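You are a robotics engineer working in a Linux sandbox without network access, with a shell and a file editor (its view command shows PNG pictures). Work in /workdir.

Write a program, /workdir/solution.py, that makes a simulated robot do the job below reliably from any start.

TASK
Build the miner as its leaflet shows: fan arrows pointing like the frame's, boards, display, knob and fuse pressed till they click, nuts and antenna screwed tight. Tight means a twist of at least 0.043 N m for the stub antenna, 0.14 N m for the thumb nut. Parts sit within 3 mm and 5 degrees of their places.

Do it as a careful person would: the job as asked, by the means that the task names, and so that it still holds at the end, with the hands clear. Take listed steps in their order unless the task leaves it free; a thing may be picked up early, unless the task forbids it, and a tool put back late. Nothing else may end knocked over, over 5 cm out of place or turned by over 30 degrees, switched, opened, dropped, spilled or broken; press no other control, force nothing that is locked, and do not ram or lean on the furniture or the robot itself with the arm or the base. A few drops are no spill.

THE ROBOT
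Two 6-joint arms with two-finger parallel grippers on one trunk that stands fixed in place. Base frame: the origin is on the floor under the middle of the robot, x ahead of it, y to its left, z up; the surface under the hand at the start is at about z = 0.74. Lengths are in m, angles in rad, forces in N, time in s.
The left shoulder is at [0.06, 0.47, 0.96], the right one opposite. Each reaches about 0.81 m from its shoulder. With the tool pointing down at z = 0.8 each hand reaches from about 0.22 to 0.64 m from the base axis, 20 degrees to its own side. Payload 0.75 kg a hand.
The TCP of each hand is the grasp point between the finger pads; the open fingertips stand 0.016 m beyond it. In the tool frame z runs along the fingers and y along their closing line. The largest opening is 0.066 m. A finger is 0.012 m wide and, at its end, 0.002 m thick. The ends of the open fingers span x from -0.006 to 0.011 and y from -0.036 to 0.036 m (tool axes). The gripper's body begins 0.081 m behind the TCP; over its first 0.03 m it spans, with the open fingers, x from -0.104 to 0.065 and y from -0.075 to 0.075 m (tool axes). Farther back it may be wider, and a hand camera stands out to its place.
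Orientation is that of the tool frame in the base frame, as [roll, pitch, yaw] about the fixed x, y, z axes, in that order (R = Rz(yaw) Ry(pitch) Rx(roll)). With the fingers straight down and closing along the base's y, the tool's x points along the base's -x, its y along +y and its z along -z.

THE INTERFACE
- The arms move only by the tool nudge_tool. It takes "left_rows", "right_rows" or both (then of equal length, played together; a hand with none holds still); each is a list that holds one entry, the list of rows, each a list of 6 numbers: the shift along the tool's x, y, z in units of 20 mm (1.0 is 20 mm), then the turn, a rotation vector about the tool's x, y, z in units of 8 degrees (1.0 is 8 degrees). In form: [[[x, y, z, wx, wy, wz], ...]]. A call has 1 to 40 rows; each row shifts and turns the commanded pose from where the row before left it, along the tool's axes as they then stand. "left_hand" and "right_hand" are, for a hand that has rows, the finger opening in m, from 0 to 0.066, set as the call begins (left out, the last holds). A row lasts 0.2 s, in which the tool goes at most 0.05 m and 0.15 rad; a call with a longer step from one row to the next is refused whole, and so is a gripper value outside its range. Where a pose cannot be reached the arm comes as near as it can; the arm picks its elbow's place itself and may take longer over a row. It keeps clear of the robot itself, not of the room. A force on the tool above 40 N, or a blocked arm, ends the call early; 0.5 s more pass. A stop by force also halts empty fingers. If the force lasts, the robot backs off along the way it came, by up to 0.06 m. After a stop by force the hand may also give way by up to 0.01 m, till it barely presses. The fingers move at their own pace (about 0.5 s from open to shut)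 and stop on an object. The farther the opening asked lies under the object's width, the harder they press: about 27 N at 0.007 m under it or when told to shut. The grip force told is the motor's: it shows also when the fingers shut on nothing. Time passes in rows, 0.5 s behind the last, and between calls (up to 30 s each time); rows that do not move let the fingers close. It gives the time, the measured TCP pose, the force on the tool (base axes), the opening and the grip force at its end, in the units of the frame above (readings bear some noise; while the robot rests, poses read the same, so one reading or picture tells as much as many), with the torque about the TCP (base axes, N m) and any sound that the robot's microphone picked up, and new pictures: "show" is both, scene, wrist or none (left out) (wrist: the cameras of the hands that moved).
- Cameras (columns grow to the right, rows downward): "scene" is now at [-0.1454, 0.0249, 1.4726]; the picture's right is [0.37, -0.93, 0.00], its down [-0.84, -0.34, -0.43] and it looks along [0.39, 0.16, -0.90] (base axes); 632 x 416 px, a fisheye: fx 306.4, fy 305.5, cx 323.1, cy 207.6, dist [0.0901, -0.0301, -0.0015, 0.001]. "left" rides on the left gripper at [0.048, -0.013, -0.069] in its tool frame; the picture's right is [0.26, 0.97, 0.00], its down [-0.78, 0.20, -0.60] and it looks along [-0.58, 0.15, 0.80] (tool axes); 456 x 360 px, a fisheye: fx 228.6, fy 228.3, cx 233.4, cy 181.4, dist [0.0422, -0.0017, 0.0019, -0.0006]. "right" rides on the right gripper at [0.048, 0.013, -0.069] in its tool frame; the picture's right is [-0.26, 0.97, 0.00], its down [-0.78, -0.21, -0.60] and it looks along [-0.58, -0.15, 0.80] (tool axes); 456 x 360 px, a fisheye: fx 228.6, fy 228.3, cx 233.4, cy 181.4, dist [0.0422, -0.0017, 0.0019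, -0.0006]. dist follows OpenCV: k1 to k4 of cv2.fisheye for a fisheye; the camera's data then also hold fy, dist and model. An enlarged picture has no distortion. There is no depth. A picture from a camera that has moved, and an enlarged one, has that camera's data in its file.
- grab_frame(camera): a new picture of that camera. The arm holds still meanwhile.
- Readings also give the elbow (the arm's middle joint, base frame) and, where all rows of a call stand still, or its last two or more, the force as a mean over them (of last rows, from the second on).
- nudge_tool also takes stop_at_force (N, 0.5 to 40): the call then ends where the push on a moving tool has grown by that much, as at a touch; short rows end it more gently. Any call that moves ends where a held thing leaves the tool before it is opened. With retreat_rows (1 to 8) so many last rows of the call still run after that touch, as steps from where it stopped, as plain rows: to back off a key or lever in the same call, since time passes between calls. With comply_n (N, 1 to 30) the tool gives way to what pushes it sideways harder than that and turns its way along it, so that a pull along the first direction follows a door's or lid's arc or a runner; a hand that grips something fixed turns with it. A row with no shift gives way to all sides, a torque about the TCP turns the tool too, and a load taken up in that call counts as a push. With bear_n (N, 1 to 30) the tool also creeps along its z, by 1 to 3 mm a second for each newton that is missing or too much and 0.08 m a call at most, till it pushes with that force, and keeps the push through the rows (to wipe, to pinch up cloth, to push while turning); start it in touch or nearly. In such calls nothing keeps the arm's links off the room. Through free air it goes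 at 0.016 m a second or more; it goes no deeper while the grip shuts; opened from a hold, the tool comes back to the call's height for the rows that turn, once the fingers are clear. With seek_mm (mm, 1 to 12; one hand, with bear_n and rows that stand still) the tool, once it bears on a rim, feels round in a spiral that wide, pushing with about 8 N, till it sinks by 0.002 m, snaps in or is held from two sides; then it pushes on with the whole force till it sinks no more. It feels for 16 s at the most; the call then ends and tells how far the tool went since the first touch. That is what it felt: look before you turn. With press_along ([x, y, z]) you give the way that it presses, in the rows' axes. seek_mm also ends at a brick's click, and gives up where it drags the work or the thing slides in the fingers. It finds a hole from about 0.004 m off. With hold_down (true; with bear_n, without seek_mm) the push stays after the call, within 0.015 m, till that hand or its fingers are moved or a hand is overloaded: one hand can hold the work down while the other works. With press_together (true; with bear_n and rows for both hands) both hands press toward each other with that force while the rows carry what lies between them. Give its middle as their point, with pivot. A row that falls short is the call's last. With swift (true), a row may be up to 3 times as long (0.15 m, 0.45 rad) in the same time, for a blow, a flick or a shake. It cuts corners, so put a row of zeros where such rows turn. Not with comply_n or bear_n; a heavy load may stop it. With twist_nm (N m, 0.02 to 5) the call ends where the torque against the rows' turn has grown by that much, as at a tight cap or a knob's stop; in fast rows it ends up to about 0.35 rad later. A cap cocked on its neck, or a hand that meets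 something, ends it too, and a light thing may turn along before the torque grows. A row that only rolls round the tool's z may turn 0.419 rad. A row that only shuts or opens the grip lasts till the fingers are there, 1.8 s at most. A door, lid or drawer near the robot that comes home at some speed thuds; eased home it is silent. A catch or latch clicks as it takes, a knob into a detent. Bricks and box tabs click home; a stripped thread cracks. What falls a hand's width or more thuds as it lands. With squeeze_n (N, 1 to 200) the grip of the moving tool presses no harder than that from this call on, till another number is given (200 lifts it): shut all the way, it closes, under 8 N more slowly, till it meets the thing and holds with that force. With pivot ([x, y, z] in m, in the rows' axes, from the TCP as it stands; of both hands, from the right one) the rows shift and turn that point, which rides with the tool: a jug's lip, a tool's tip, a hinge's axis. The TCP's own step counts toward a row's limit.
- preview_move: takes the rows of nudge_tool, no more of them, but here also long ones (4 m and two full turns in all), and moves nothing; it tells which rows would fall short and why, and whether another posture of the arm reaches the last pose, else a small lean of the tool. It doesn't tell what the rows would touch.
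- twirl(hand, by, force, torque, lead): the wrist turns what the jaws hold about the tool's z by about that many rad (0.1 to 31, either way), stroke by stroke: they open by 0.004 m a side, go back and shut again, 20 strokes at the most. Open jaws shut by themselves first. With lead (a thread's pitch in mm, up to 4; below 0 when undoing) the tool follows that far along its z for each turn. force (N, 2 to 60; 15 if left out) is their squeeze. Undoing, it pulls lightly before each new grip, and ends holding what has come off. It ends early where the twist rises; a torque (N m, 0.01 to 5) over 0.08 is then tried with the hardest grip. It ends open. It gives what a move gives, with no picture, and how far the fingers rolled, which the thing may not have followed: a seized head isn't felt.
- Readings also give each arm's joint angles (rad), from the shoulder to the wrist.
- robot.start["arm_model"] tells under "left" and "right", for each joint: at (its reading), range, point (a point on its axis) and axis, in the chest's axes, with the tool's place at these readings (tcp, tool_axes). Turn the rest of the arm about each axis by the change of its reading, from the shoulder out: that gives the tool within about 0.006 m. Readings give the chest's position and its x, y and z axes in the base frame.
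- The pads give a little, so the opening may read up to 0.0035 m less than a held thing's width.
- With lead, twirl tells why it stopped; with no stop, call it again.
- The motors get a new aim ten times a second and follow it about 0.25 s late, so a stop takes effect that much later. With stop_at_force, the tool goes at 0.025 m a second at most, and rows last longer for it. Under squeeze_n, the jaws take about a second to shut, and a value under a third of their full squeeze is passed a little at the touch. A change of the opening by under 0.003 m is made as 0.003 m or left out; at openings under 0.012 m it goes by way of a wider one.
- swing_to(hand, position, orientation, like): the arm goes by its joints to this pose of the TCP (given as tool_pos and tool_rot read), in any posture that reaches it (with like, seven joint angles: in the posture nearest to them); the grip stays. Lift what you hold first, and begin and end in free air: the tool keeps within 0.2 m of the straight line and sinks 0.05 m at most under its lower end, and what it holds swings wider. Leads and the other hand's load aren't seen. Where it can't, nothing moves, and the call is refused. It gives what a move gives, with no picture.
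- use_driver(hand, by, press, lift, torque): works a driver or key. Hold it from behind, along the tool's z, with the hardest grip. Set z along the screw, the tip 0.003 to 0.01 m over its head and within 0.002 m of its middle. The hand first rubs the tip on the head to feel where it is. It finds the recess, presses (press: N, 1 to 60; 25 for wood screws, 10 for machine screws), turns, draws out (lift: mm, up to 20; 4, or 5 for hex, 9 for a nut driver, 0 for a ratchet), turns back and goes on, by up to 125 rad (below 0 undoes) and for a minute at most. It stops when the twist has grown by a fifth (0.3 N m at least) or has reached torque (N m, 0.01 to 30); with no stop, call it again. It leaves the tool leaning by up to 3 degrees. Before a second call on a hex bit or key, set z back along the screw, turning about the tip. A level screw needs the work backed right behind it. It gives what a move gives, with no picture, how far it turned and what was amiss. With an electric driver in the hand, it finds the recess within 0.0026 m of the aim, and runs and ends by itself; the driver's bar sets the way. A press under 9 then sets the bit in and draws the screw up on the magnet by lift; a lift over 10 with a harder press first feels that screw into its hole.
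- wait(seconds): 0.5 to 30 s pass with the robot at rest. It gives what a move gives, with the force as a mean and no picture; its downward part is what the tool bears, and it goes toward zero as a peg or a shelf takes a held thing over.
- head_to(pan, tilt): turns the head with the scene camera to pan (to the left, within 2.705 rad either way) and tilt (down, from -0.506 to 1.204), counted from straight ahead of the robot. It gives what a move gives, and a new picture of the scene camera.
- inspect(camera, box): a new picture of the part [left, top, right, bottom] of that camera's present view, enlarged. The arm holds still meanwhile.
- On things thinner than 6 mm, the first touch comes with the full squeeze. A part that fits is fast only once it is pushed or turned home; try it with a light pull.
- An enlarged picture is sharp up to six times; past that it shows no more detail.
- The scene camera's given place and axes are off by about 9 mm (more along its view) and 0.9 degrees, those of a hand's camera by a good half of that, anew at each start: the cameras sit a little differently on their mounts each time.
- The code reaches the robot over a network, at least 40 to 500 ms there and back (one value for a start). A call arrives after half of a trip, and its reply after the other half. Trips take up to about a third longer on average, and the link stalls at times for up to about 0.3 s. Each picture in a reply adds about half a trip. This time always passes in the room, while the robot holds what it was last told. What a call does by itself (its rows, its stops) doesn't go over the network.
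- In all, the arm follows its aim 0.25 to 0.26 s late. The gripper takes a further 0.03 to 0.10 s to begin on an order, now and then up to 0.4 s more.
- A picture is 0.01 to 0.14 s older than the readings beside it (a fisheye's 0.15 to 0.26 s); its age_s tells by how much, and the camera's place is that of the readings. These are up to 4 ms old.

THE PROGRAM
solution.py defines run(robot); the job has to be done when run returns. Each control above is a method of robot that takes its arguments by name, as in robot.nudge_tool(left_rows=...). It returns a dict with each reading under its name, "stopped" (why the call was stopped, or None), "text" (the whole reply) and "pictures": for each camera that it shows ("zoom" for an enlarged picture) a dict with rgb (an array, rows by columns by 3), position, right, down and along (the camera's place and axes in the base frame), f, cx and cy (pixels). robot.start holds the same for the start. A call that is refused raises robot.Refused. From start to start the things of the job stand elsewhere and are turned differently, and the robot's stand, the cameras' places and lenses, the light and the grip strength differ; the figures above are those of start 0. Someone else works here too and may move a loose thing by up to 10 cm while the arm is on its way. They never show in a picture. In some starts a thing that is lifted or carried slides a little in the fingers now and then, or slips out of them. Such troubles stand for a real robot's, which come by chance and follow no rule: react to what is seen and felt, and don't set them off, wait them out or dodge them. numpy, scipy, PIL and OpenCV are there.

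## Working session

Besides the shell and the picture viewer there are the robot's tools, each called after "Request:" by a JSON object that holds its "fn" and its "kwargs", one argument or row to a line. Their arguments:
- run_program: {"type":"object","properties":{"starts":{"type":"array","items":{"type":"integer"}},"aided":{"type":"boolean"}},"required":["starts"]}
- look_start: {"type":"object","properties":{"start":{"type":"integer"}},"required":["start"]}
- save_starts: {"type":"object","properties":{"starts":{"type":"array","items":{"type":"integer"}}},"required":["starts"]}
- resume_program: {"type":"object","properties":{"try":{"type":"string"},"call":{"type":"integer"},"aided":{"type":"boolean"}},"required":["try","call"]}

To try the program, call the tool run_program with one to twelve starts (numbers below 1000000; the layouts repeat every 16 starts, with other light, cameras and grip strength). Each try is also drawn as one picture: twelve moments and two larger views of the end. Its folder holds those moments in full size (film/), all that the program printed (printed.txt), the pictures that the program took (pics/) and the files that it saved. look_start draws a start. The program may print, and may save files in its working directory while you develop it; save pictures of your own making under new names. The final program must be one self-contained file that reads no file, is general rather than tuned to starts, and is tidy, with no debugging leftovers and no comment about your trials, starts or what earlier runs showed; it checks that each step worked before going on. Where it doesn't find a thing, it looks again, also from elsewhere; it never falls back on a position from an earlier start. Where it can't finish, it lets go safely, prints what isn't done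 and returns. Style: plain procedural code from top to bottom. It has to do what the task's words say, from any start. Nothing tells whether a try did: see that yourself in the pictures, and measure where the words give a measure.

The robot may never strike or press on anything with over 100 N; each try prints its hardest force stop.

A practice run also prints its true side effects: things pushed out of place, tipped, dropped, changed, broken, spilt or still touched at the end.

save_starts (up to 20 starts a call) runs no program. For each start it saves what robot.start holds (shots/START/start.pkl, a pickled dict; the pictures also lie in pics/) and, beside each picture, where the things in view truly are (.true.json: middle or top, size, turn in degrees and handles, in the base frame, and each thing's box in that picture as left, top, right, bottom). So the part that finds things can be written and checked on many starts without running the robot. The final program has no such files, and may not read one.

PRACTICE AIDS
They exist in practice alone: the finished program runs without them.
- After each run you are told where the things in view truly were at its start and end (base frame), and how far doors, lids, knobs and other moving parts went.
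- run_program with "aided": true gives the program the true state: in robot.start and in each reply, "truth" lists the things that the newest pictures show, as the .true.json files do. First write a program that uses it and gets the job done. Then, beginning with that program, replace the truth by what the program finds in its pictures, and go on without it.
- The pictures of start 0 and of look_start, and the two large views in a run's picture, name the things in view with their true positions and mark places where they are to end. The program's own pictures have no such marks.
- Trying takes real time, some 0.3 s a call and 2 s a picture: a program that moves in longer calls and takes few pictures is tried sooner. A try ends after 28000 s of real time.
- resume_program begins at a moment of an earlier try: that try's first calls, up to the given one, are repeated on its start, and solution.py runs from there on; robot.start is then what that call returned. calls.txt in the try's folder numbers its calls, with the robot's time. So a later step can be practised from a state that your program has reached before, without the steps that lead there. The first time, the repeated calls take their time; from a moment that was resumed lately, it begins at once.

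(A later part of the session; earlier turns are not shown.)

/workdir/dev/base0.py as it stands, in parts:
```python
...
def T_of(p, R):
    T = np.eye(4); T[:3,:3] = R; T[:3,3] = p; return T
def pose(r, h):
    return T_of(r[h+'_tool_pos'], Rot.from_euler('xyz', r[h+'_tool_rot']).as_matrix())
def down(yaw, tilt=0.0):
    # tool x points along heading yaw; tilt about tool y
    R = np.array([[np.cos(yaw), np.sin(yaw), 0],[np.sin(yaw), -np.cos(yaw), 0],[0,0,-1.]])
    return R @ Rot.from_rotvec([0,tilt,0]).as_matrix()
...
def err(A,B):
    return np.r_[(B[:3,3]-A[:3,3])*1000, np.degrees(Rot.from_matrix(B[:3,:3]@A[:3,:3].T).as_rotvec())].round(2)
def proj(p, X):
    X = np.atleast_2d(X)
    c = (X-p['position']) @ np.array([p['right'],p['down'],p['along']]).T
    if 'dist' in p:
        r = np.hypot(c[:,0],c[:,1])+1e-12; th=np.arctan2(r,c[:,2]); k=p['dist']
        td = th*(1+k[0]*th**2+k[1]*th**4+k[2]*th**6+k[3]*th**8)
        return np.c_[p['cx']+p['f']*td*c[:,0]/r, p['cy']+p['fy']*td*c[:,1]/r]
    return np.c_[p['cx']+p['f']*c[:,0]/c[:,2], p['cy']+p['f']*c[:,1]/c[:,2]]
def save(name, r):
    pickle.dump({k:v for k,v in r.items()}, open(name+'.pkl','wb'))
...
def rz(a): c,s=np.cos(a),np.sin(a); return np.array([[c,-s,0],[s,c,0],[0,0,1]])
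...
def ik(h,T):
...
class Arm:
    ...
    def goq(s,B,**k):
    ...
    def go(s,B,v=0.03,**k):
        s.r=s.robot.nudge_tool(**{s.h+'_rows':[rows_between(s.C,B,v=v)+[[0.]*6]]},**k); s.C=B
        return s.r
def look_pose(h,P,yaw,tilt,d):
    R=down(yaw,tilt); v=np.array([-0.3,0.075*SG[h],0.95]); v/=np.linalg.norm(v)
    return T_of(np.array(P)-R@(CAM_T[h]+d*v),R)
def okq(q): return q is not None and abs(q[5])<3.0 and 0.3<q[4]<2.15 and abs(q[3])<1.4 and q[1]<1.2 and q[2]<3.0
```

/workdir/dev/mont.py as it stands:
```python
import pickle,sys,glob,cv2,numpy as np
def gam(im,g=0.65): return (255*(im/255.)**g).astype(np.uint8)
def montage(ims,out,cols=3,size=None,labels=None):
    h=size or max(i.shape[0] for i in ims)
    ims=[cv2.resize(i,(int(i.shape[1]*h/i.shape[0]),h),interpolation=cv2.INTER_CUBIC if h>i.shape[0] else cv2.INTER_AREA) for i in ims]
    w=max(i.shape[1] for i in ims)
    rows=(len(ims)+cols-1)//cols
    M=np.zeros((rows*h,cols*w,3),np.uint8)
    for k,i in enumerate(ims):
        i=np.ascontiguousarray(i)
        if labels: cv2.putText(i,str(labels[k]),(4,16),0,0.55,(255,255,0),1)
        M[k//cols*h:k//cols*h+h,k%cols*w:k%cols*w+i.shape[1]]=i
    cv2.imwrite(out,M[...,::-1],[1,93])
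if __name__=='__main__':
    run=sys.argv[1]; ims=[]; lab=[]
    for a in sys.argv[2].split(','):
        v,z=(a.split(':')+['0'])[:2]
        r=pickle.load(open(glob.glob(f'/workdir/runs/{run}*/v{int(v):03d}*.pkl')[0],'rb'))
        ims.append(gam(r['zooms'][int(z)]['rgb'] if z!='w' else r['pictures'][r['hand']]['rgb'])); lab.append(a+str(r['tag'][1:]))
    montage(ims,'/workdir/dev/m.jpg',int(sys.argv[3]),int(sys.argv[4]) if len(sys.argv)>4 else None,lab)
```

View /workdir/dev/m.jpg

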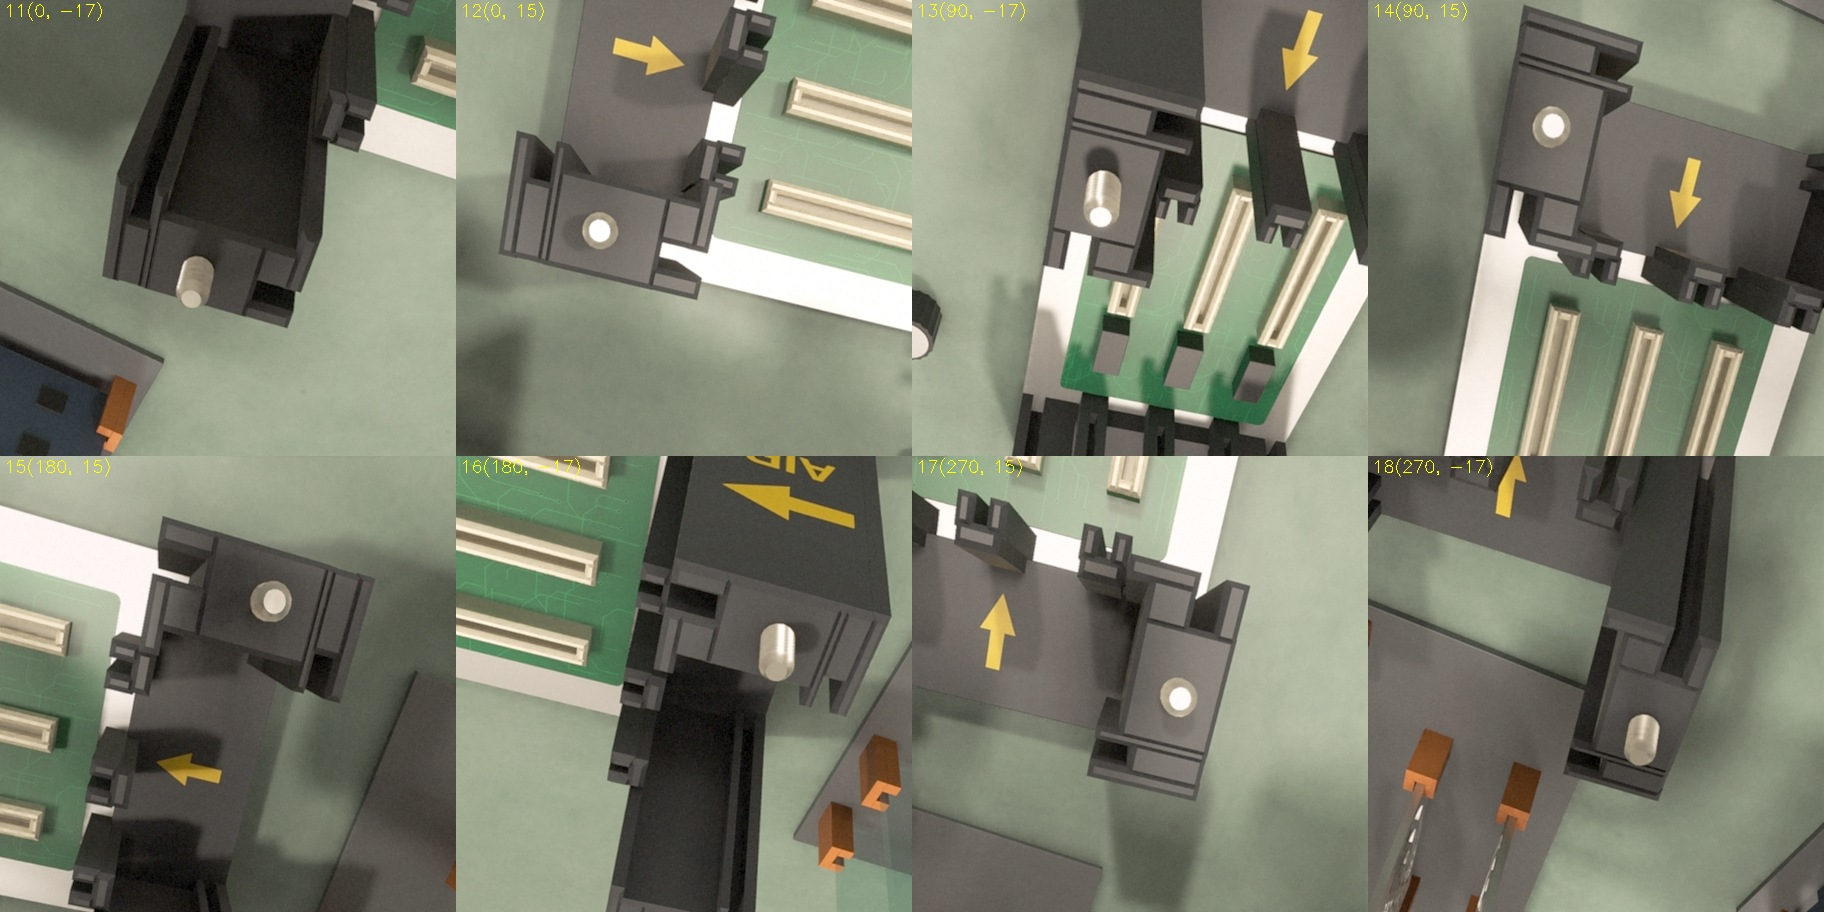

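```bash
cd /workdir; cat > dev/sfm.py <<'EOF'
import pickle,glob,sys,cv2,numpy as np
from scipy.optimize import least_squares
import scipy.sparse as sp, scipy.sparse.linalg as spl
exec(open('/workdir/dev/base0.py').read())
def camT(p):
    R=np.array([p['right'],p['down'],p['along']]).T; u,_,v=np.linalg.svd(R)
    return T_of(p['position'],u@v)
def rays(p,uv):
    if 'dist' in p:
        x=(uv[:,0]-p['cx'])/p['f']; y=(uv[:,1]-p['cy'])/p['fy']; td=np.hypot(x,y)+1e-12; th=td.copy(); k=p['dist']
        for _ in range(8): th=td/(1+k[0]*th**2+k[1]*th**4+k[2]*th**6+k[3]*th**8)
        return np.c_[np.sin(th)*x/td,np.sin(th)*y/td,np.cos(th)]
    d=np.c_[(uv[:,0]-p['cx'])/p['f'],(uv[:,1]-p['cy'])/p['f'],np.ones(len(uv))]
    return d/np.linalg.norm(d,axis=1,keepdims=True)
def sfm(V):
    sift=cv2.SIFT_create(contrastThreshold=0.008,enable_precise_upscale=True)
    F=[]
    for r in V:
        R=[];D=[];S=[]
        for p in r['zooms']+[r['pictures'][r['hand']]]:
            g=cv2.cvtColor(p['rgb'],cv2.COLOR_RGB2GRAY); g=(255*(g/255.)**0.7).astype(np.uint8)
            k,d=sift.detectAndCompute(cv2.GaussianBlur(g,(0,0),0.7),None)
            if d is None: continue
            o=np.argsort([-a.response for a in k])[:900]
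            uv=np.array([k[i].pt for i in o])+0.0; R.append(rays(p,uv)); D.append(d[o]); S.append(np.array([(0.5+0.08*k[i].size)/p['f'] for i in o]))
        d=np.vstack(D); d=np.sqrt(d/d.sum(1,keepdims=True)).astype(np.float32)
        F.append((np.vstack(R),d,np.concatenate(S)))
    T0=[camT(r['pictures'][r['hand']]) for r in V]
    M=[]
    for i in range(len(V)):
        for j in range(i):
            if np.linalg.norm(T0[i][:3,3]-T0[j][:3,3])>0.3: continue
            s=F[i][1]@F[j][1].T; b=s.argmax(1); a=np.arange(len(b)); ok=(s.argmax(0)[b]==a)&(s[a,b]>0.9); a=a[ok];b=b[ok]
            M.append((i,j,a,b))
    T=[t.copy() for t in T0]
    for gate in (0.06,0.03,0.012,0.005,0.003,0.002):
        obs=[];X=[]
        for i,j,a,b in M:
            u=F[i][0][a]@T[i][:3,:3].T; v=F[j][0][b]@T[j][:3,:3].T; w=T[j][:3,3]-T[i][:3,3]
            uv=(u*v).sum(1); den=1-uv**2+1e-12; s=(u@w-uv*(v@w))/den; t=(uv*(u@w)-v@w)/den
            P=T[i][:3,3]+s[:,None]*u; Q=T[j][:3,3]+t[:,None]*v
            e=np.linalg.norm(P-Q,axis=1)/(np.abs(s)+np.abs(t))
            ok=(e<gate)&(s>0.1)&(t>0.1)&(P[:,2]>0.73-gate/2)&(P[:,2]<0.845+gate/2)&(den>0.01)&(s<0.45)&(t<.45)
            if ok.sum()<8: continue
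            for k in np.where(ok)[0]:
                obs+= [(i,len(X),*F[i][0][a[k]],F[i][2][a[k]]),(j,len(X),*F[j][0][b[k]],F[j][2][b[k]])]; X.append((P[k]+Q[k])/2)
        obs=np.array(obs);X=np.array(X); ci=obs[:,0].astype(int); pi=obs[:,1].astype(int); d=obs[:,2:5]; sg=obs[:,5]
        e1=np.cross(d,[0,1,0]); e1/=np.linalg.norm(e1,axis=1,keepdims=True); E=np.stack([e1,np.cross(d,e1)],1)
        n=len(V)
        for it in range(10):
            Rs=np.array([t[:3,:3] for t in T]); ps=np.array([t[:3,3] for t in T])
            w=X[pi]-ps[ci]; L=np.linalg.norm(w,axis=1); Ew=np.einsum('nij,nkj->nki',Rs[ci],E)
            res=np.einsum('nki,ni->nk',Ew,w)/L[:,None]/sg[:,None]
            sc=max(1.0,np.median(np.abs(res))*2); W=1/np.sqrt(1+(res**2).sum(1)/sc**2)/sg/L
            JX=Ew*W[:,None,None]; JC=np.concatenate([-JX,np.cross(JX,w[:,None,:])],2); rr=res*(W*sg*L)[:,None]
            Hx=np.zeros((len(X),3,3)); np.add.at(Hx,pi,np.einsum('nki,nkj->nij',JX,JX)); Hx+=np.eye(3)*1e2; Hi=np.linalg.inv(Hx)
            gx=np.zeros((len(X),3)); np.add.at(gx,pi,np.einsum('nki,nk->ni',JX,rr))
            B=np.einsum('nki,nkj->nij',JC,JX); H=np.zeros((n,n,6,6)); g=np.zeros((n,6))
            np.add.at(H,(ci,ci),np.einsum('nki,nkj->nij',JC,JC)); np.add.at(g,ci,np.einsum('nki,nk->ni',JC,rr)-np.einsum('nij,nj->ni',B@Hi[pi],gx[pi]))
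            for a in (0,1):
                for b in (0,1): np.add.at(H,(ci[a::2],ci[b::2]),-B[a::2]@Hi@B[b::2].transpose(0,2,1))
            Pw=np.diag([1/0.006**2]*3+[1/0.05**2]*3)
            for c in range(n):
                H[c,c]+=Pw; g[c]+=Pw@np.r_[ps[c]-T0[c][:3,3],Rot.from_matrix(Rs[c]@T0[c][:3,:3].T).as_rotvec()]
            dx=-np.linalg.solve(H.transpose(0,2,1,3).reshape(6*n,6*n),g.ravel()).reshape(n,6)
            t=gx.copy(); np.add.at(t,pi,np.einsum('nij,ni->nj',B,dx[ci])); X-=np.einsum('nij,nj->ni',Hi,t)
            for c in range(n): T[c]=T_of(ps[c]+dx[c,:3],Rot.from_rotvec(dx[c,3:]).as_matrix()@Rs[c])
        print(gate,len(X),np.median(np.abs(res)),np.bincount(ci).min())
    return T0,T,X
if __name__=='__main__':
    fs=sorted(glob.glob(f'/workdir/runs/{sys.argv[1]}*/v*.pkl')); V=[pickle.load(open(f,'rb')) for f in fs]
    T0,T,X=sfm(V)
    pickle.dump((T0,T,X),open(f'/workdir/dev/sfm{sys.argv[1]}.pkl','wb'))
    for k in range(0,len(V),2):
        r=V[k];P=pose(r,r['hand']); print(k,r['tag'],err(P,T[k]@np.linalg.inv(T0[k])@P))
    print(np.histogram(X[:,2],np.arange(0.72,0.85,0.005))[0])
EOF
time python3 dev/sfm.py 008
```

```text
/workdir/dev/sfm.py:53: RuntimeWarning: invalid value encountered in divide
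  res=np.einsum('nki,ni->nk',Ew,w)/L[:,None]/sg[:,None]
numpy/linalg/_linalg.py:2431: RuntimeWarning: invalid value encountered in det
  r = _umath_linalg.det(a, signature=signature)
Traceback (most recent call last):
  File "/workdir/dev/sfm.py", line 72, in <module>
    T0,T,X=sfm(V)
           ~~~^^^
  File "/workdir/dev/sfm.py", line 64, in sfm
    H[c,c]+=Pw; g[c]+=Pw@np.r_[ps[c]-T0[c][:3,3],Rot.from_matrix(Rs[c]@T0[c][:3,:3].T).as_rotvec()]
                                                 ~~~~~~~~~~~~~~~^^^^^^^^^^^^^^^^^^^^^^
  File "scipy/spatial/transform/_rotation.pyx", line 1159, in scipy.spatial.transform._rotation.Rotation.from_matrix
numpy.linalg.LinAlgError: SVD did not converge

real	0m21.130s
user	0m34.606s
sys	0m2.526s
```

```bash
cd /workdir; python3 - <<'EOF'
s=open('dev/sfm.py').read()
s=s.replace("""            M.append((i,j,a,b))
""","""            u=F[i][0][a];v=F[j][0][b]; ok=(np.linalg.norm(u-v,axis=1)>0.01)&(u[:,2]>0.5)&(v[:,2]>0.5)
            U=u@T0[i][:3,:3].T; W_=v@T0[j][:3,:3].T; w=T0[j][:3,3]-T0[i][:3,3]
            uv=(U*W_).sum(1); den=1-uv**2+1e-12; s=(U@w-uv*(W_@w))/den; t=(uv*(U@w)-W_@w)/den
            P=T0[i][:3,3]+s[:,None]*U; Q=T0[j][:3,3]+t[:,None]*W_
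            ok&=(np.linalg.norm(P-Q,axis=1)<0.03)&(P[:,2]>0.69)&(P[:,2]<0.86)
            a=a[ok];b=b[ok];u=u[ok];v=v[ok]
            if len(a)<15: continue
            E,m=cv2.findEssentialMat(u[:,:2]/u[:,2:],v[:,:2]/v[:,2:],np.eye(3),cv2.RANSAC,0.999,0.003)
            if m is None or m.sum()<15: continue
            m=m.ravel()>0
            M.append((i,j,a[m],b[m]))
""").replace("Hx+=np.eye(3)*1e2","Hx+=np.eye(3)*1e4").replace("(P[:,2]>0.73-gate/2)&(P[:,2]<0.845+gate/2)","(P[:,2]>0.70)&(P[:,2]<0.86)").replace("np.bincount(ci).min()","np.bincount(ci,minlength=n).min()")
open('dev/sfm.py','w').write(s)
EOF
time python3 dev/sfm.py 008
```

```text
0.06 10645 0.10774977118943316 16
0.03 11469 0.0954619804033662 15
0.012 11429 0.09090888810746148 16
0.005 11158 0.08906119361165847 16
0.003 10872 0.08608156347286632 12
0.002 10395 0.08097574591755824 12
0 ('frame', 0, 15) [-6.51 -3.58 -3.88 -0.62 -0.12 -0.3 ]
2 ('frame', 45, 15) [-2.97 -7.71 -4.29 -0.33 -0.83  0.12]
4 ('frame', 90, 15) [ 2.97 -6.32 -7.18  0.45 -1.12  0.82]
6 ('frame', 180, 15) [  8.35   6.16 -11.44   1.86  -0.14   1.2 ]
8 ('frame', 225, 15) [  4.52  11.07 -11.39   1.83   0.53   0.69]
10 ('frame', 270, 15) [-2.41 11.15 -8.51  1.01  0.74  0.2 ]
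12 ('tower', 0, 15) [-8.14 -5.1  -1.86 -0.74  0.2  -1.03]
14 ('tower', 90, 15) [ 3.73 -8.42 -5.36  0.42 -0.88 -0.23]
16 ('tower', 180, -17) [ 9.72 -1.79  3.16 -0.22  0.38 -0.67]
18 ('tower', 270, -17) [-0.46  9.83  0.35  0.3  -0.46 -0.09]
20 ('rack', 0, 20) [-5.77 -4.72 -6.52 -0.39  0.61 -1.09]
22 ('rack', 60, 20) [  1.23 -10.08  -6.93   0.3   -0.58  -0.87]
24 ('rack', 120, 20) [  7.74  -3.66 -10.96   1.93  -0.72  -0.15]
26 ('rack', 180, -17) [11.66 -0.22  0.96  0.61  0.47 -0.81]
28 ('rack', 240, -17) [ 4.93  7.67 -1.07  0.64 -0.24 -0.57]
30 ('rack', 300, -17) [-9.81  8.55 -0.26  2.18 -1.17  1.09]
32 ('hash', 60, -17) [-2.64 -0.68  2.16  0.63  0.1  -0.42]
34 ('hash', 60, 20) [-1.9  -6.82  4.84 -2.23 -1.11 -1.78]
36 ('hash', 120, 20) [11.82 -3.73 -2.7   0.22 -0.85 -0.59]
38 ('hash', 240, 20) [-1.42  3.36  0.46  1.31  0.41 -0.88]
40 ('hash', 240, -17) [ 7.05  3.66  3.89 -0.83 -0.97  0.14]
42 ('fan', 0, 25) [-3.92 -7.09 -0.44 -0.69 -1.05 -1.53]
44 ('fan', 90, 25) [ 9.46 -4.63 -5.56  0.09 -0.35 -1.14]
46 ('fan', 180, -17) [ 6.54  5.32  5.97  2.14 -1.53 -0.16]
48 ('fan', 270, -17) [ 0.47  8.9   0.43  2.47  1.58 -0.16]
[   7   22   44  170  571 1101 1313 1075  592  490  526  498  382  354  372  310  401  192  154  218  627  384  109  115  149]
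real	1m10.215s
user	1m55.997s
sys	0m2.260s
```

```bash
cd /workdir; cat > dev/rect.py <<'EOF'
import pickle,glob,sys,cv2,numpy as np
exec(open('/workdir/dev/base0.py').read())
sys.path.insert(0,'/workdir/dev')
from mont import gam,montage
def setcam(p,T):
    p=dict(p); p['position']=T[:3,3]; p['right'],p['down'],p['along']=T[:3,:3].T; return p
def rect(p,To,plane,val,ur,vr,res,grid=5,g=0.65):
    """plane: 'z' (u=x,v=y), 'y' (u=x,v=z), 'x' (u=y,v=z); mm"""
    u=np.arange(ur[0],ur[1],res); v=np.arange(vr[1],vr[0],-res); U,V=np.meshgrid(u,v); W=np.full(U.shape,val)
    P={'z':(U,V,W),'y':(U,W,V),'x':(W,U,V)}[plane]; P=np.stack(P,-1).reshape(-1,3)/1000
    uv=proj(p,P@To[:3,:3].T+To[:3,3]).reshape(*U.shape,2).astype(np.float32)
    im=gam(cv2.remap(p['rgb'],uv[...,0],uv[...,1],cv2.INTER_CUBIC),g); ov=im.copy()
    for a in np.arange(np.ceil(ur[0]/grid)*grid,ur[1],grid):
        c=int(round((a-ur[0])/res)); cv2.line(ov,(c,0),(c,9999),(0,255,255),1); cv2.putText(im,f'{a:g}',(c+1,im.shape[0]-4),0,0.4,(255,0,0),1)
    for a in np.arange(np.ceil(vr[0]/grid)*grid,vr[1],grid):
        c=int(round((vr[1]-a)/res)); cv2.line(ov,(0,c),(9999,c),(0,255,255),1); cv2.putText(im,f'{a:g}',(1,c-2),0,0.4,(255,0,0),1)
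    return cv2.addWeighted(im,0.78,ov,0.22,0)
def loadv(run):
    return [pickle.load(open(f,'rb')) for f in sorted(glob.glob(f'/workdir/runs/{run}*/v*.pkl'))]
EOF
python3 - <<'EOF'
exec(open('/workdir/dev/rect.py').read())
V=loadv('008'); T0,T,X=pickle.load(open('/workdir/dev/sfm008.pkl','rb'))
m=(abs(X[:,0]-.415)<.03)&(abs(X[:,1]-.1)<.04); print(np.percentile(X[m,2],[10,30,50,70,90]))
m=(abs(X[:,0]-.382)<.02)&(abs(X[:,1]-.17)<.02)&(X[:,2]>0.81); print(np.percentile(X[m,2],[10,30,50,70,90]))
To=T_of([0.415,0.1,0.74],rz(-np.pi/2))
ims=[rect(setcam(V[k]['zooms'][0],T[k]),To,'z',z,(-100,100),(-60,60),0.22,10) for k in (4,10) for z in (5,82)]
montage(ims,'/workdir/dev/m.jpg',2)
EOF
```

```text
[0.7468 0.749  0.7517 0.7544 0.7575]
[0.8234 0.8248 0.8253 0.8259 0.829 ]
```

View /workdir/dev/m.jpg

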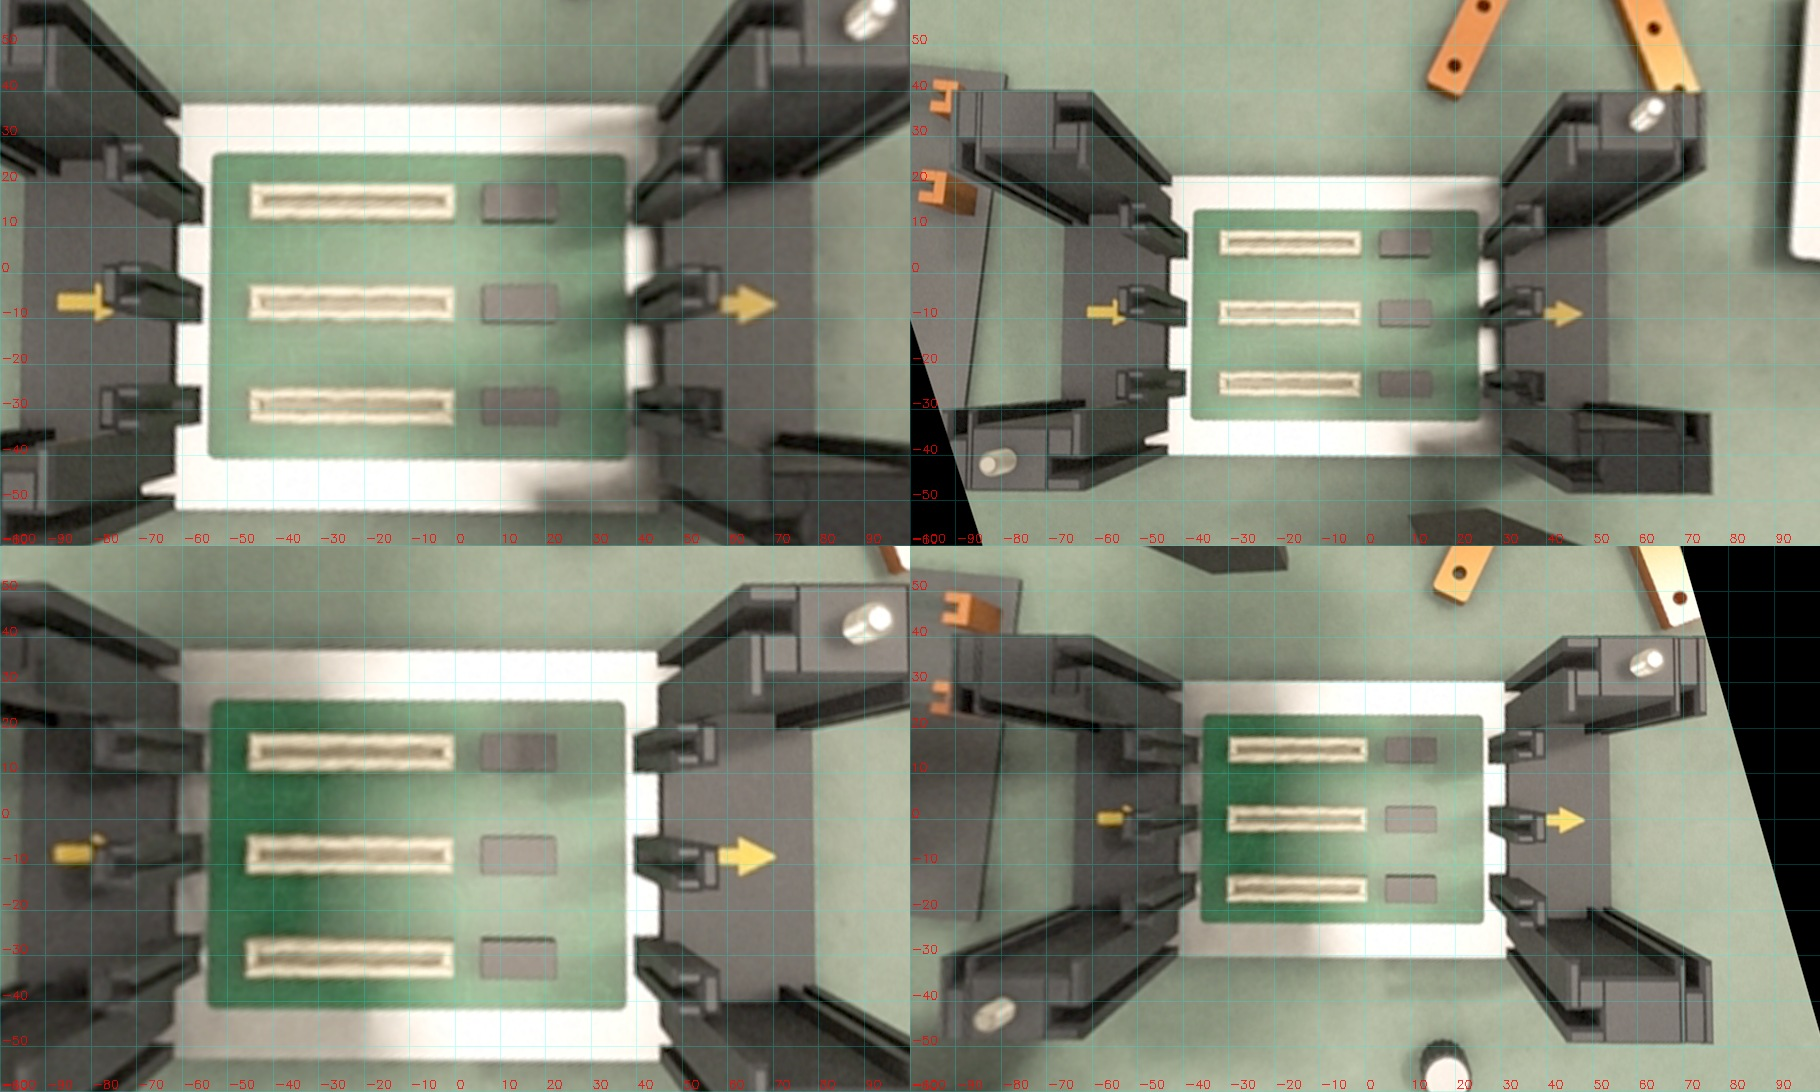

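```bash
cd /workdir; python3 - <<'EOF'
exec(open('/workdir/dev/rect.py').read())
V=loadv('008'); T0,T,X=pickle.load(open('/workdir/dev/sfm008.pkl','rb'))
To=T_of([0.415-.0075,0.1+.009,0.74],rz(-np.pi/2))
ims=[rect(setcam(V[k]['zooms'][0],T[k]),To,'z',82,(-90,-42),(-49,-15),0.055,2) for k in (12,14,15,17)]
montage(ims,'/workdir/dev/m.jpg',2)
EOF
```

```text
(no output)
```

View /workdir/dev/m.jpg

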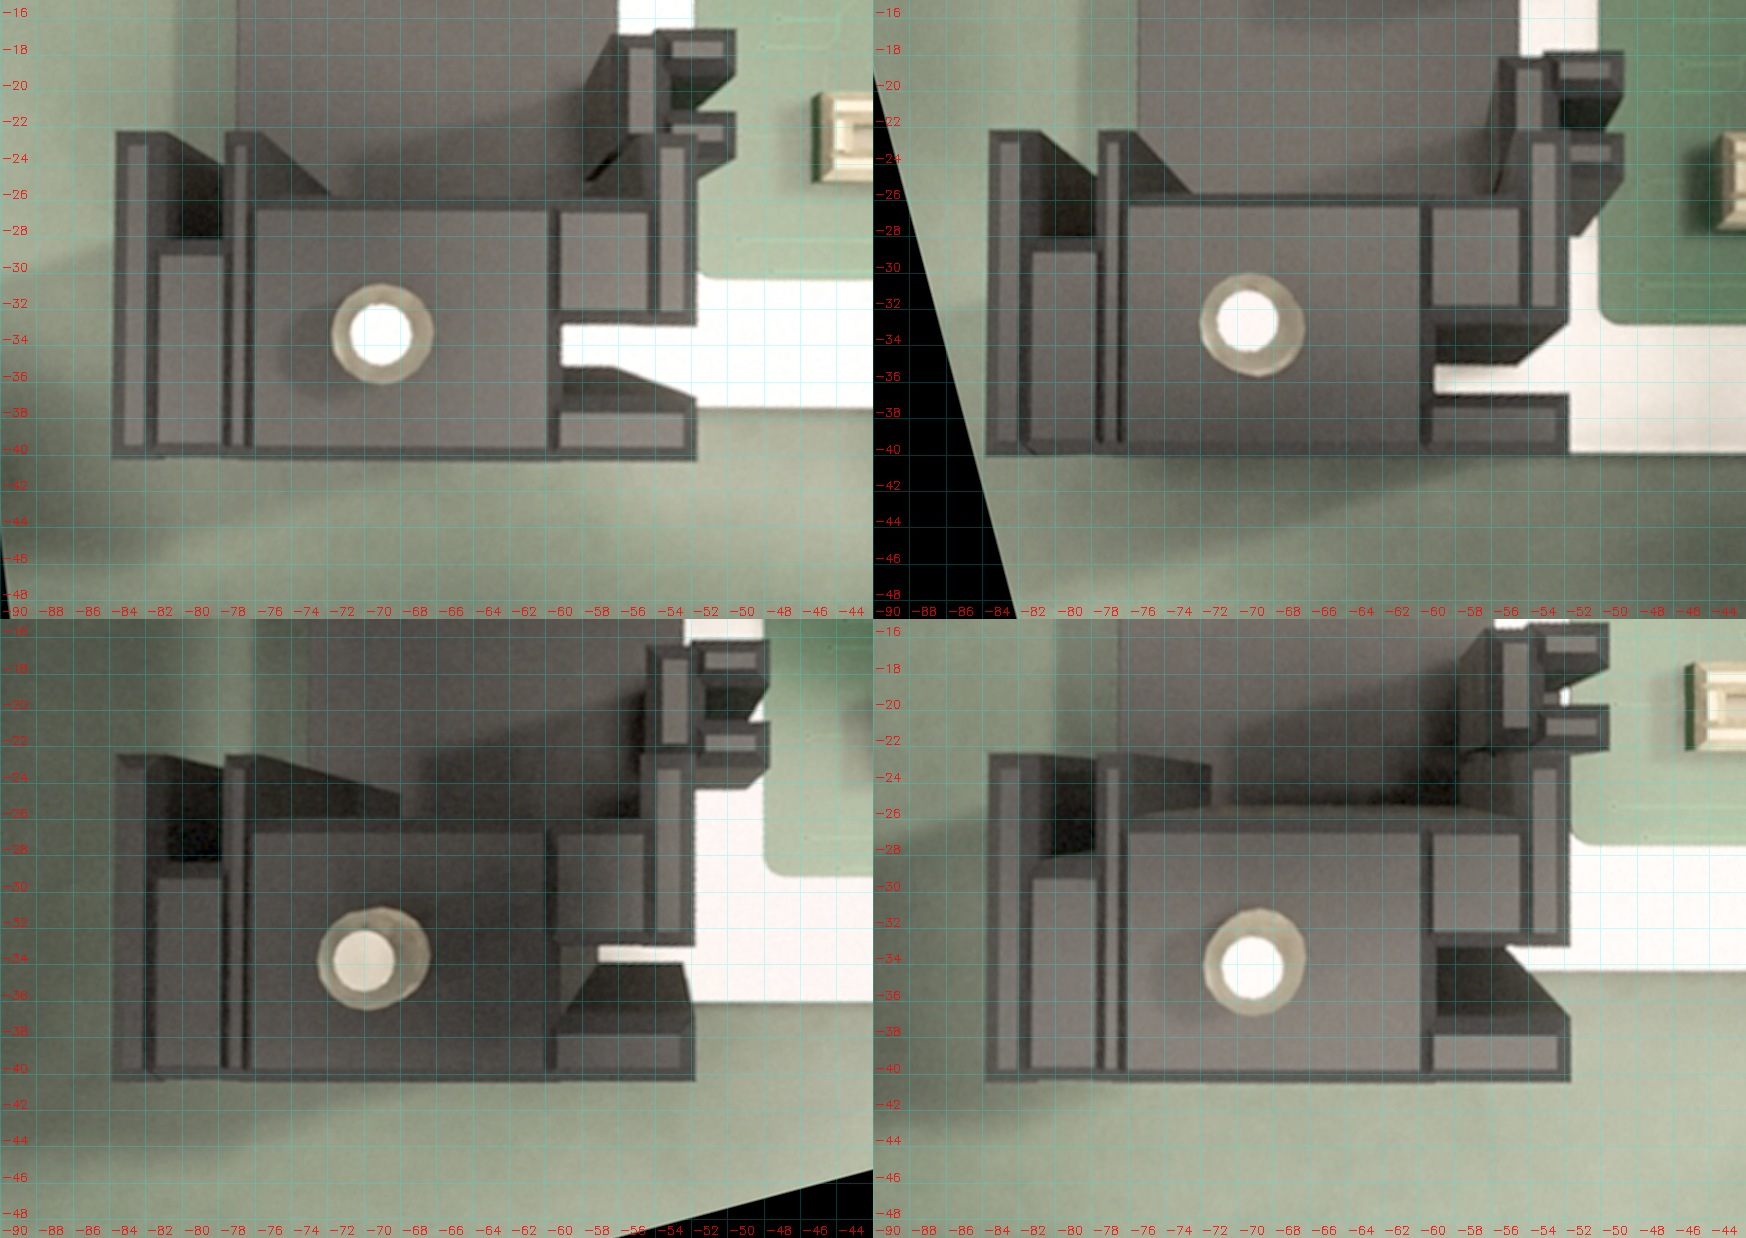

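```bash
cd /workdir; python3 dev/mont.py 008 19,22,25,28,31,33,37,40,42,43,45,47 4 
```

```text
(no output)
```

View /workdir/dev/m.jpg

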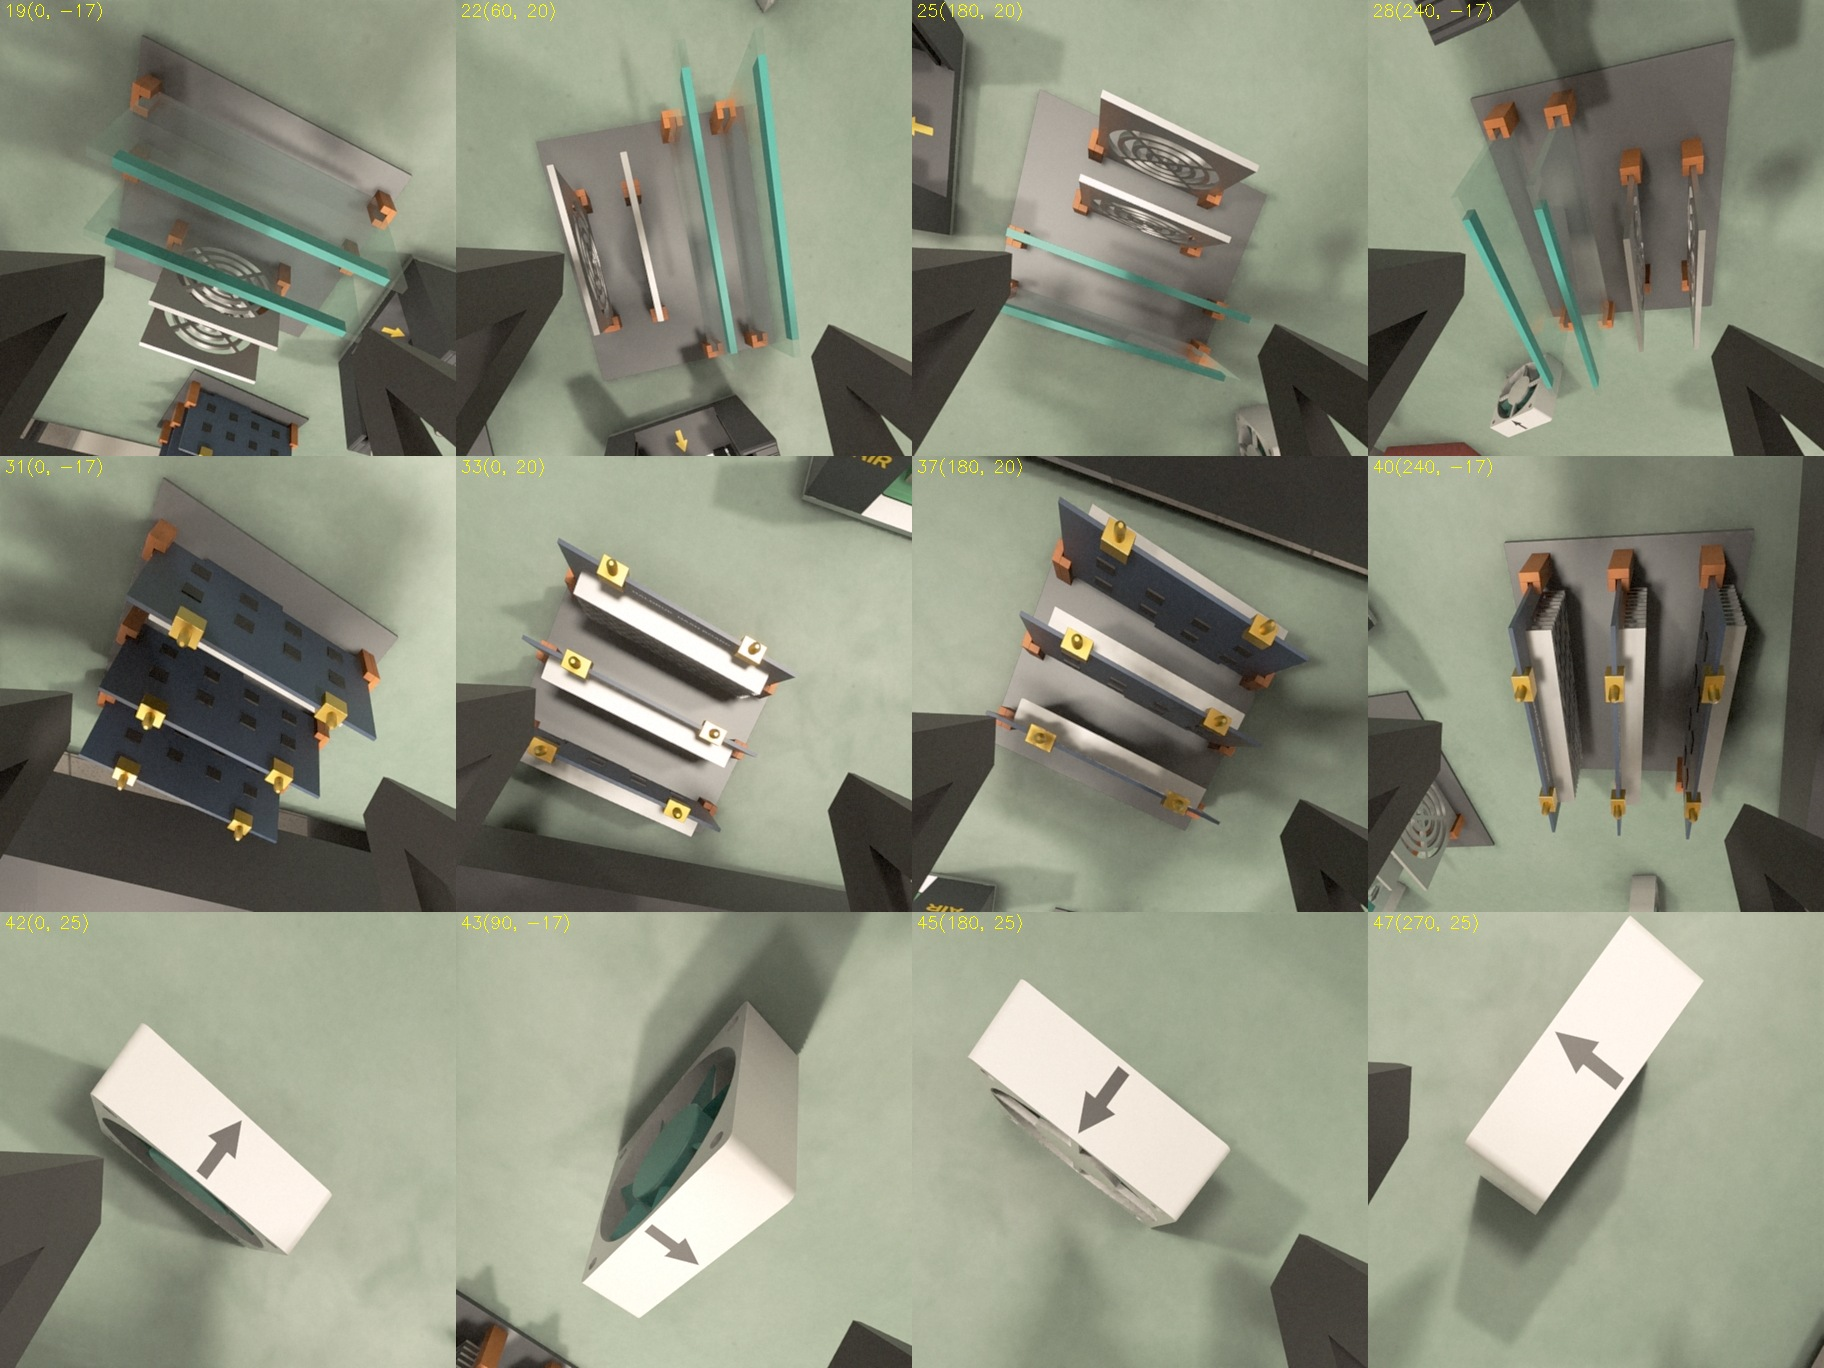

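```bash
cd /workdir; cat >> dev/base0.py <<'EOF'
NV=[0]
def zoom_at(robot,cam,p,P,sz):
    uv=proj(p,np.array(P))[0]; dd=np.linalg.norm(np.array(P)-p['position']); W,H=p['rgb'].shape[1::-1]
    w=max(W/12,p['f']*sz/dd/2)
    box=[int(max(0,uv[0]-w)),int(max(0,uv[1]-w)),int(min(W,uv[0]+w)),int(min(H,uv[1]+w))]
    return robot.inspect(camera=cam,box=box)['pictures']['zoom']
def views(robot,A,name,P,size,d,yaws,tilts,zmin,zooms=((0,0,0),)*3):
    c=[]
    for y in yaws:
        for t in tilts:
            for dd in (d,d+.02,d+.04,d+.06):
                T=look_pose(A.h,P,np.radians(y),np.radians(t),dd)
                q=ik(A.h,T)
                body=np.array([[a,b,-0.081,1] for a in(-.104,.065) for b in (-.075,.075)])@T.T
                if okq(q) and T[2,3]>zmin and body[:,2].min()>max(zmin,0.85): c.append((q[5],y,t,T,dd)); break
    for _,y,t,T,dd in sorted(c,key=lambda a:a[0]):
        A.goq(T); r=A.go(T,show='wrist'); p=r['pictures'][A.h]
        r['zooms']=[zoom_at(robot,A.h,p,np.array(P)+off,sz) for sz,off in zip(size,zooms)]
        r['tag']=(name,y,t); r['cmd']=T; r['hand']=A.h
        save(f'v{NV[0]:03d}_{name}',r); NV[0]+=1
    U=A.C.copy(); U[2,3]=max(U[2,3],0.93); A.go(U)
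EOF
cat dev/base0.py - > solution.py <<'EOF'
def run(robot):
    L,R=Arm(robot,'left'),Arm(robot,'right')
    L.goq(T_of([0.27,0.56,1.10],down(np.pi)))
    R.goq(T_of([0.27,-0.56,1.10],down(np.pi)))
    r=robot.head_to(pan=0.1,tilt=0.75)
    r['zooms']=[robot.inspect(camera='scene',box=b)['pictures']['zoom'] for b in ([258,120,325,170],[320,120,390,170],[258,160,325,212],[320,160,390,212])]
    save('leaflet',r)
    views(robot,R,'deck',[0.47,-0.131,0.76],[0.2,0.11,0.11],0.2,range(0,360,60),(-17,15),0.83,[(0,0,0),(0,.045,0),(0,-.045,0)])
    views(robot,R,'ctrl',[0.36,-0.132,0.745],[0.1],0.14,range(0,360,72),(-17,15),0.79)
    views(robot,R,'fuse',[0.265,-0.14,0.742],[0.055],0.13,range(0,360,90),(-17,15),0.79)
    views(robot,R,'holder',[0.36,-0.285,0.745],[0.13],0.16,range(0,360,120),(-17,15),0.80)
    views(robot,R,'nut',[0.458,-0.375,0.746],[0.06],0.13,range(0,360,90),(-17,15),0.79)
    views(robot,R,'disp',[0.61,-0.321,0.744],[0.07],0.13,range(0,360,60),(-25,-5,15),0.79)
    views(robot,R,'ant',[0.615,-0.21,0.768],[0.09],0.14,range(0,360,60),(-30,0),0.83)
    R.goq(T_of([0.27,-0.56,1.10],down(np.pi)))
    views(robot,L,'knob',[0.334,0.067,0.747],[0.06],0.18,range(0,360,90),(-17,15),0.86)
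    views(robot,L,'bar',[0.512,0.025,0.744],[0.12],0.18,range(0,360,60),(-25,0,15),0.86)
EOF
```

```text
(no output)
```

Request:
{"fn": "run_program", "kwargs": {
  "starts": [0]
}}

```text
start 0: the program crashed; ended at 448 s after 233 calls; force stops 0; side effects: none; picture: runs/009_start0/film.png
truly, at the start (base frame, m): miner frame middle [0.415, 0.1, 0.786], turned -90.0 degrees; case fan middle [0.554, 0.406, 0.77], turned -65.0 degrees; case fan middle [0.279, 0.442, 0.77], turned -6.0 degrees; fan guard middle [0.402, 0.287, 0.78], turned -96.0 degrees; fan guard middle [0.43, 0.285, 0.78], turned -96.0 degrees; copper bus bar middle [0.508, -0.003, 0.744], turned 111.0 degrees; copper bus bar middle [0.516, 0.052, 0.744], turned -116.0 degrees; side panel middle [0.457, 0.282, 0.784], turned -96.0 degrees; side panel middle [0.485, 0.279, 0.784], turned -96.0 degrees; top deck middle [0.47, -0.131, 0.766], turned -95.0 degrees; hash board middle [0.213, 0.251, 0.78], turned -103.0 degrees; hash board middle [0.248, 0.243, 0.78], turned -103.0 degrees; hash board middle [0.283, 0.235, 0.78], turned -103.0 degrees; thumb nut middle [0.458, -0.375, 0.746], turned -81.0 degrees; thumb nut middle [0.565, -0.134, 0.746], turned 134.0 degrees; control board middle [0.36, -0.132, 0.748], turned 22.0 degrees
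truly, at the end (base frame, m): miner frame middle [0.415, 0.1, 0.786], turned -90.0 degrees; case fan middle [0.554, 0.406, 0.77], turned -65.0 degrees; case fan middle [0.279, 0.442, 0.77], turned -6.0 degrees; fan guard middle [0.402, 0.287, 0.78], turned -96.0 degrees; fan guard middle [0.43, 0.285, 0.78], turned -96.0 degrees; copper bus bar middle [0.508, -0.003, 0.744], turned 111.0 degrees; copper bus bar middle [0.516, 0.052, 0.744], turned -116.0 degrees; side panel middle [0.457, 0.282, 0.784], turned -96.0 degrees; side panel middle [0.485, 0.279, 0.784], turned -96.0 degrees; top deck middle [0.47, -0.131, 0.766], turned -95.0 degrees; hash board middle [0.213, 0.251, 0.78], turned -103.0 degrees; hash board middle [0.248, 0.243, 0.78], turned -103.0 degrees; hash board middle [0.283, 0.235, 0.78], turned -103.0 degrees; control board middle [0.36, -0.132, 0.748], turned 22.0 degrees; speed knob middle [0.334, 0.067, 0.747], turned 121.0 degrees; fuse middle [0.254, -0.146, 0.743], turned 98.0 degrees
Traceback (most recent call last):
  File "solution.py", line 112, in run
    views(robot,L,'bar',[0.512,0.025,0.744],[0.12],0.18,range(0,360,60),(-25,0,15),0.86)
    ~~~~~^^^^^^^^^^^^^^^^^^^^^^^^^^^^^^^^^^^^^^^^^^^^^^^^^^^^^^^^^^^^^^^^^^^^^^^^^^^^^^^
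  File "solution.py", line 91, in views
    A.goq(T); r=A.go(T,show='wrist'); p=r['pictures'][A.h]
    ~~~~~^^^
  File "solution.py", line 60, in goq
    n=max(2,int(np.ceil(np.abs(q1-q0).max()/0.085)))
                               ~~^~~
TypeError: unsupported operand type(s) for -: 'float' and 'NoneType'
```

```bash
cd /workdir; ls $(ls -d runs/* | tail -1) | tr '\n' ' '; (python3 dev/sfm.py 009 > dev/sfm009.log 2>&1 &) ; python3 - <<'EOF'
import sys; sys.path.insert(0,'/workdir/dev')
from mont import *
r=pickle.load(open('/workdir/runs/009_start0/leaflet.pkl','rb'))
montage([z['rgb'] for z in r['zooms']],'/workdir/dev/m.jpg',2,800)
EOF
```

```text
calls.txt film film.png leaflet.pkl pics printed.txt solution.py v000_deck.pkl v001_deck.pkl v002_deck.pkl v003_deck.pkl v004_deck.pkl v005_deck.pkl v006_deck.pkl v007_deck.pkl v008_deck.pkl v009_ctrl.pkl v010_ctrl.pkl v011_ctrl.pkl v012_ctrl.pkl v013_ctrl.pkl v014_ctrl.pkl v015_ctrl.pkl v016_ctrl.pkl v017_ctrl.pkl v018_ctrl.pkl v019_fuse.pkl v020_fuse.pkl v021_fuse.pkl v022_fuse.pkl v023_fuse.pkl v024_fuse.pkl v025_fuse.pkl v026_fuse.pkl v027_holder.pkl v028_holder.pkl v029_holder.pkl v030_holder.pkl v031_holder.pkl v032_holder.pkl v033_nut.pkl v034_nut.pkl v035_nut.pkl v036_nut.pkl v037_nut.pkl v038_nut.pkl v039_nut.pkl v040_nut.pkl v041_disp.pkl v042_disp.pkl v043_disp.pkl v044_disp.pkl v045_disp.pkl v046_disp.pkl v047_disp.pkl v048_disp.pkl v049_disp.pkl v050_disp.pkl v051_disp.pkl v052_disp.pkl v053_disp.pkl v054_ant.pkl v055_ant.pkl v056_knob.pkl v057_knob.pkl v058_knob.pkl v059_knob.pkl v060_knob.pkl v061_knob.pkl v062_knob.pkl v063_knob.pkl 
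```

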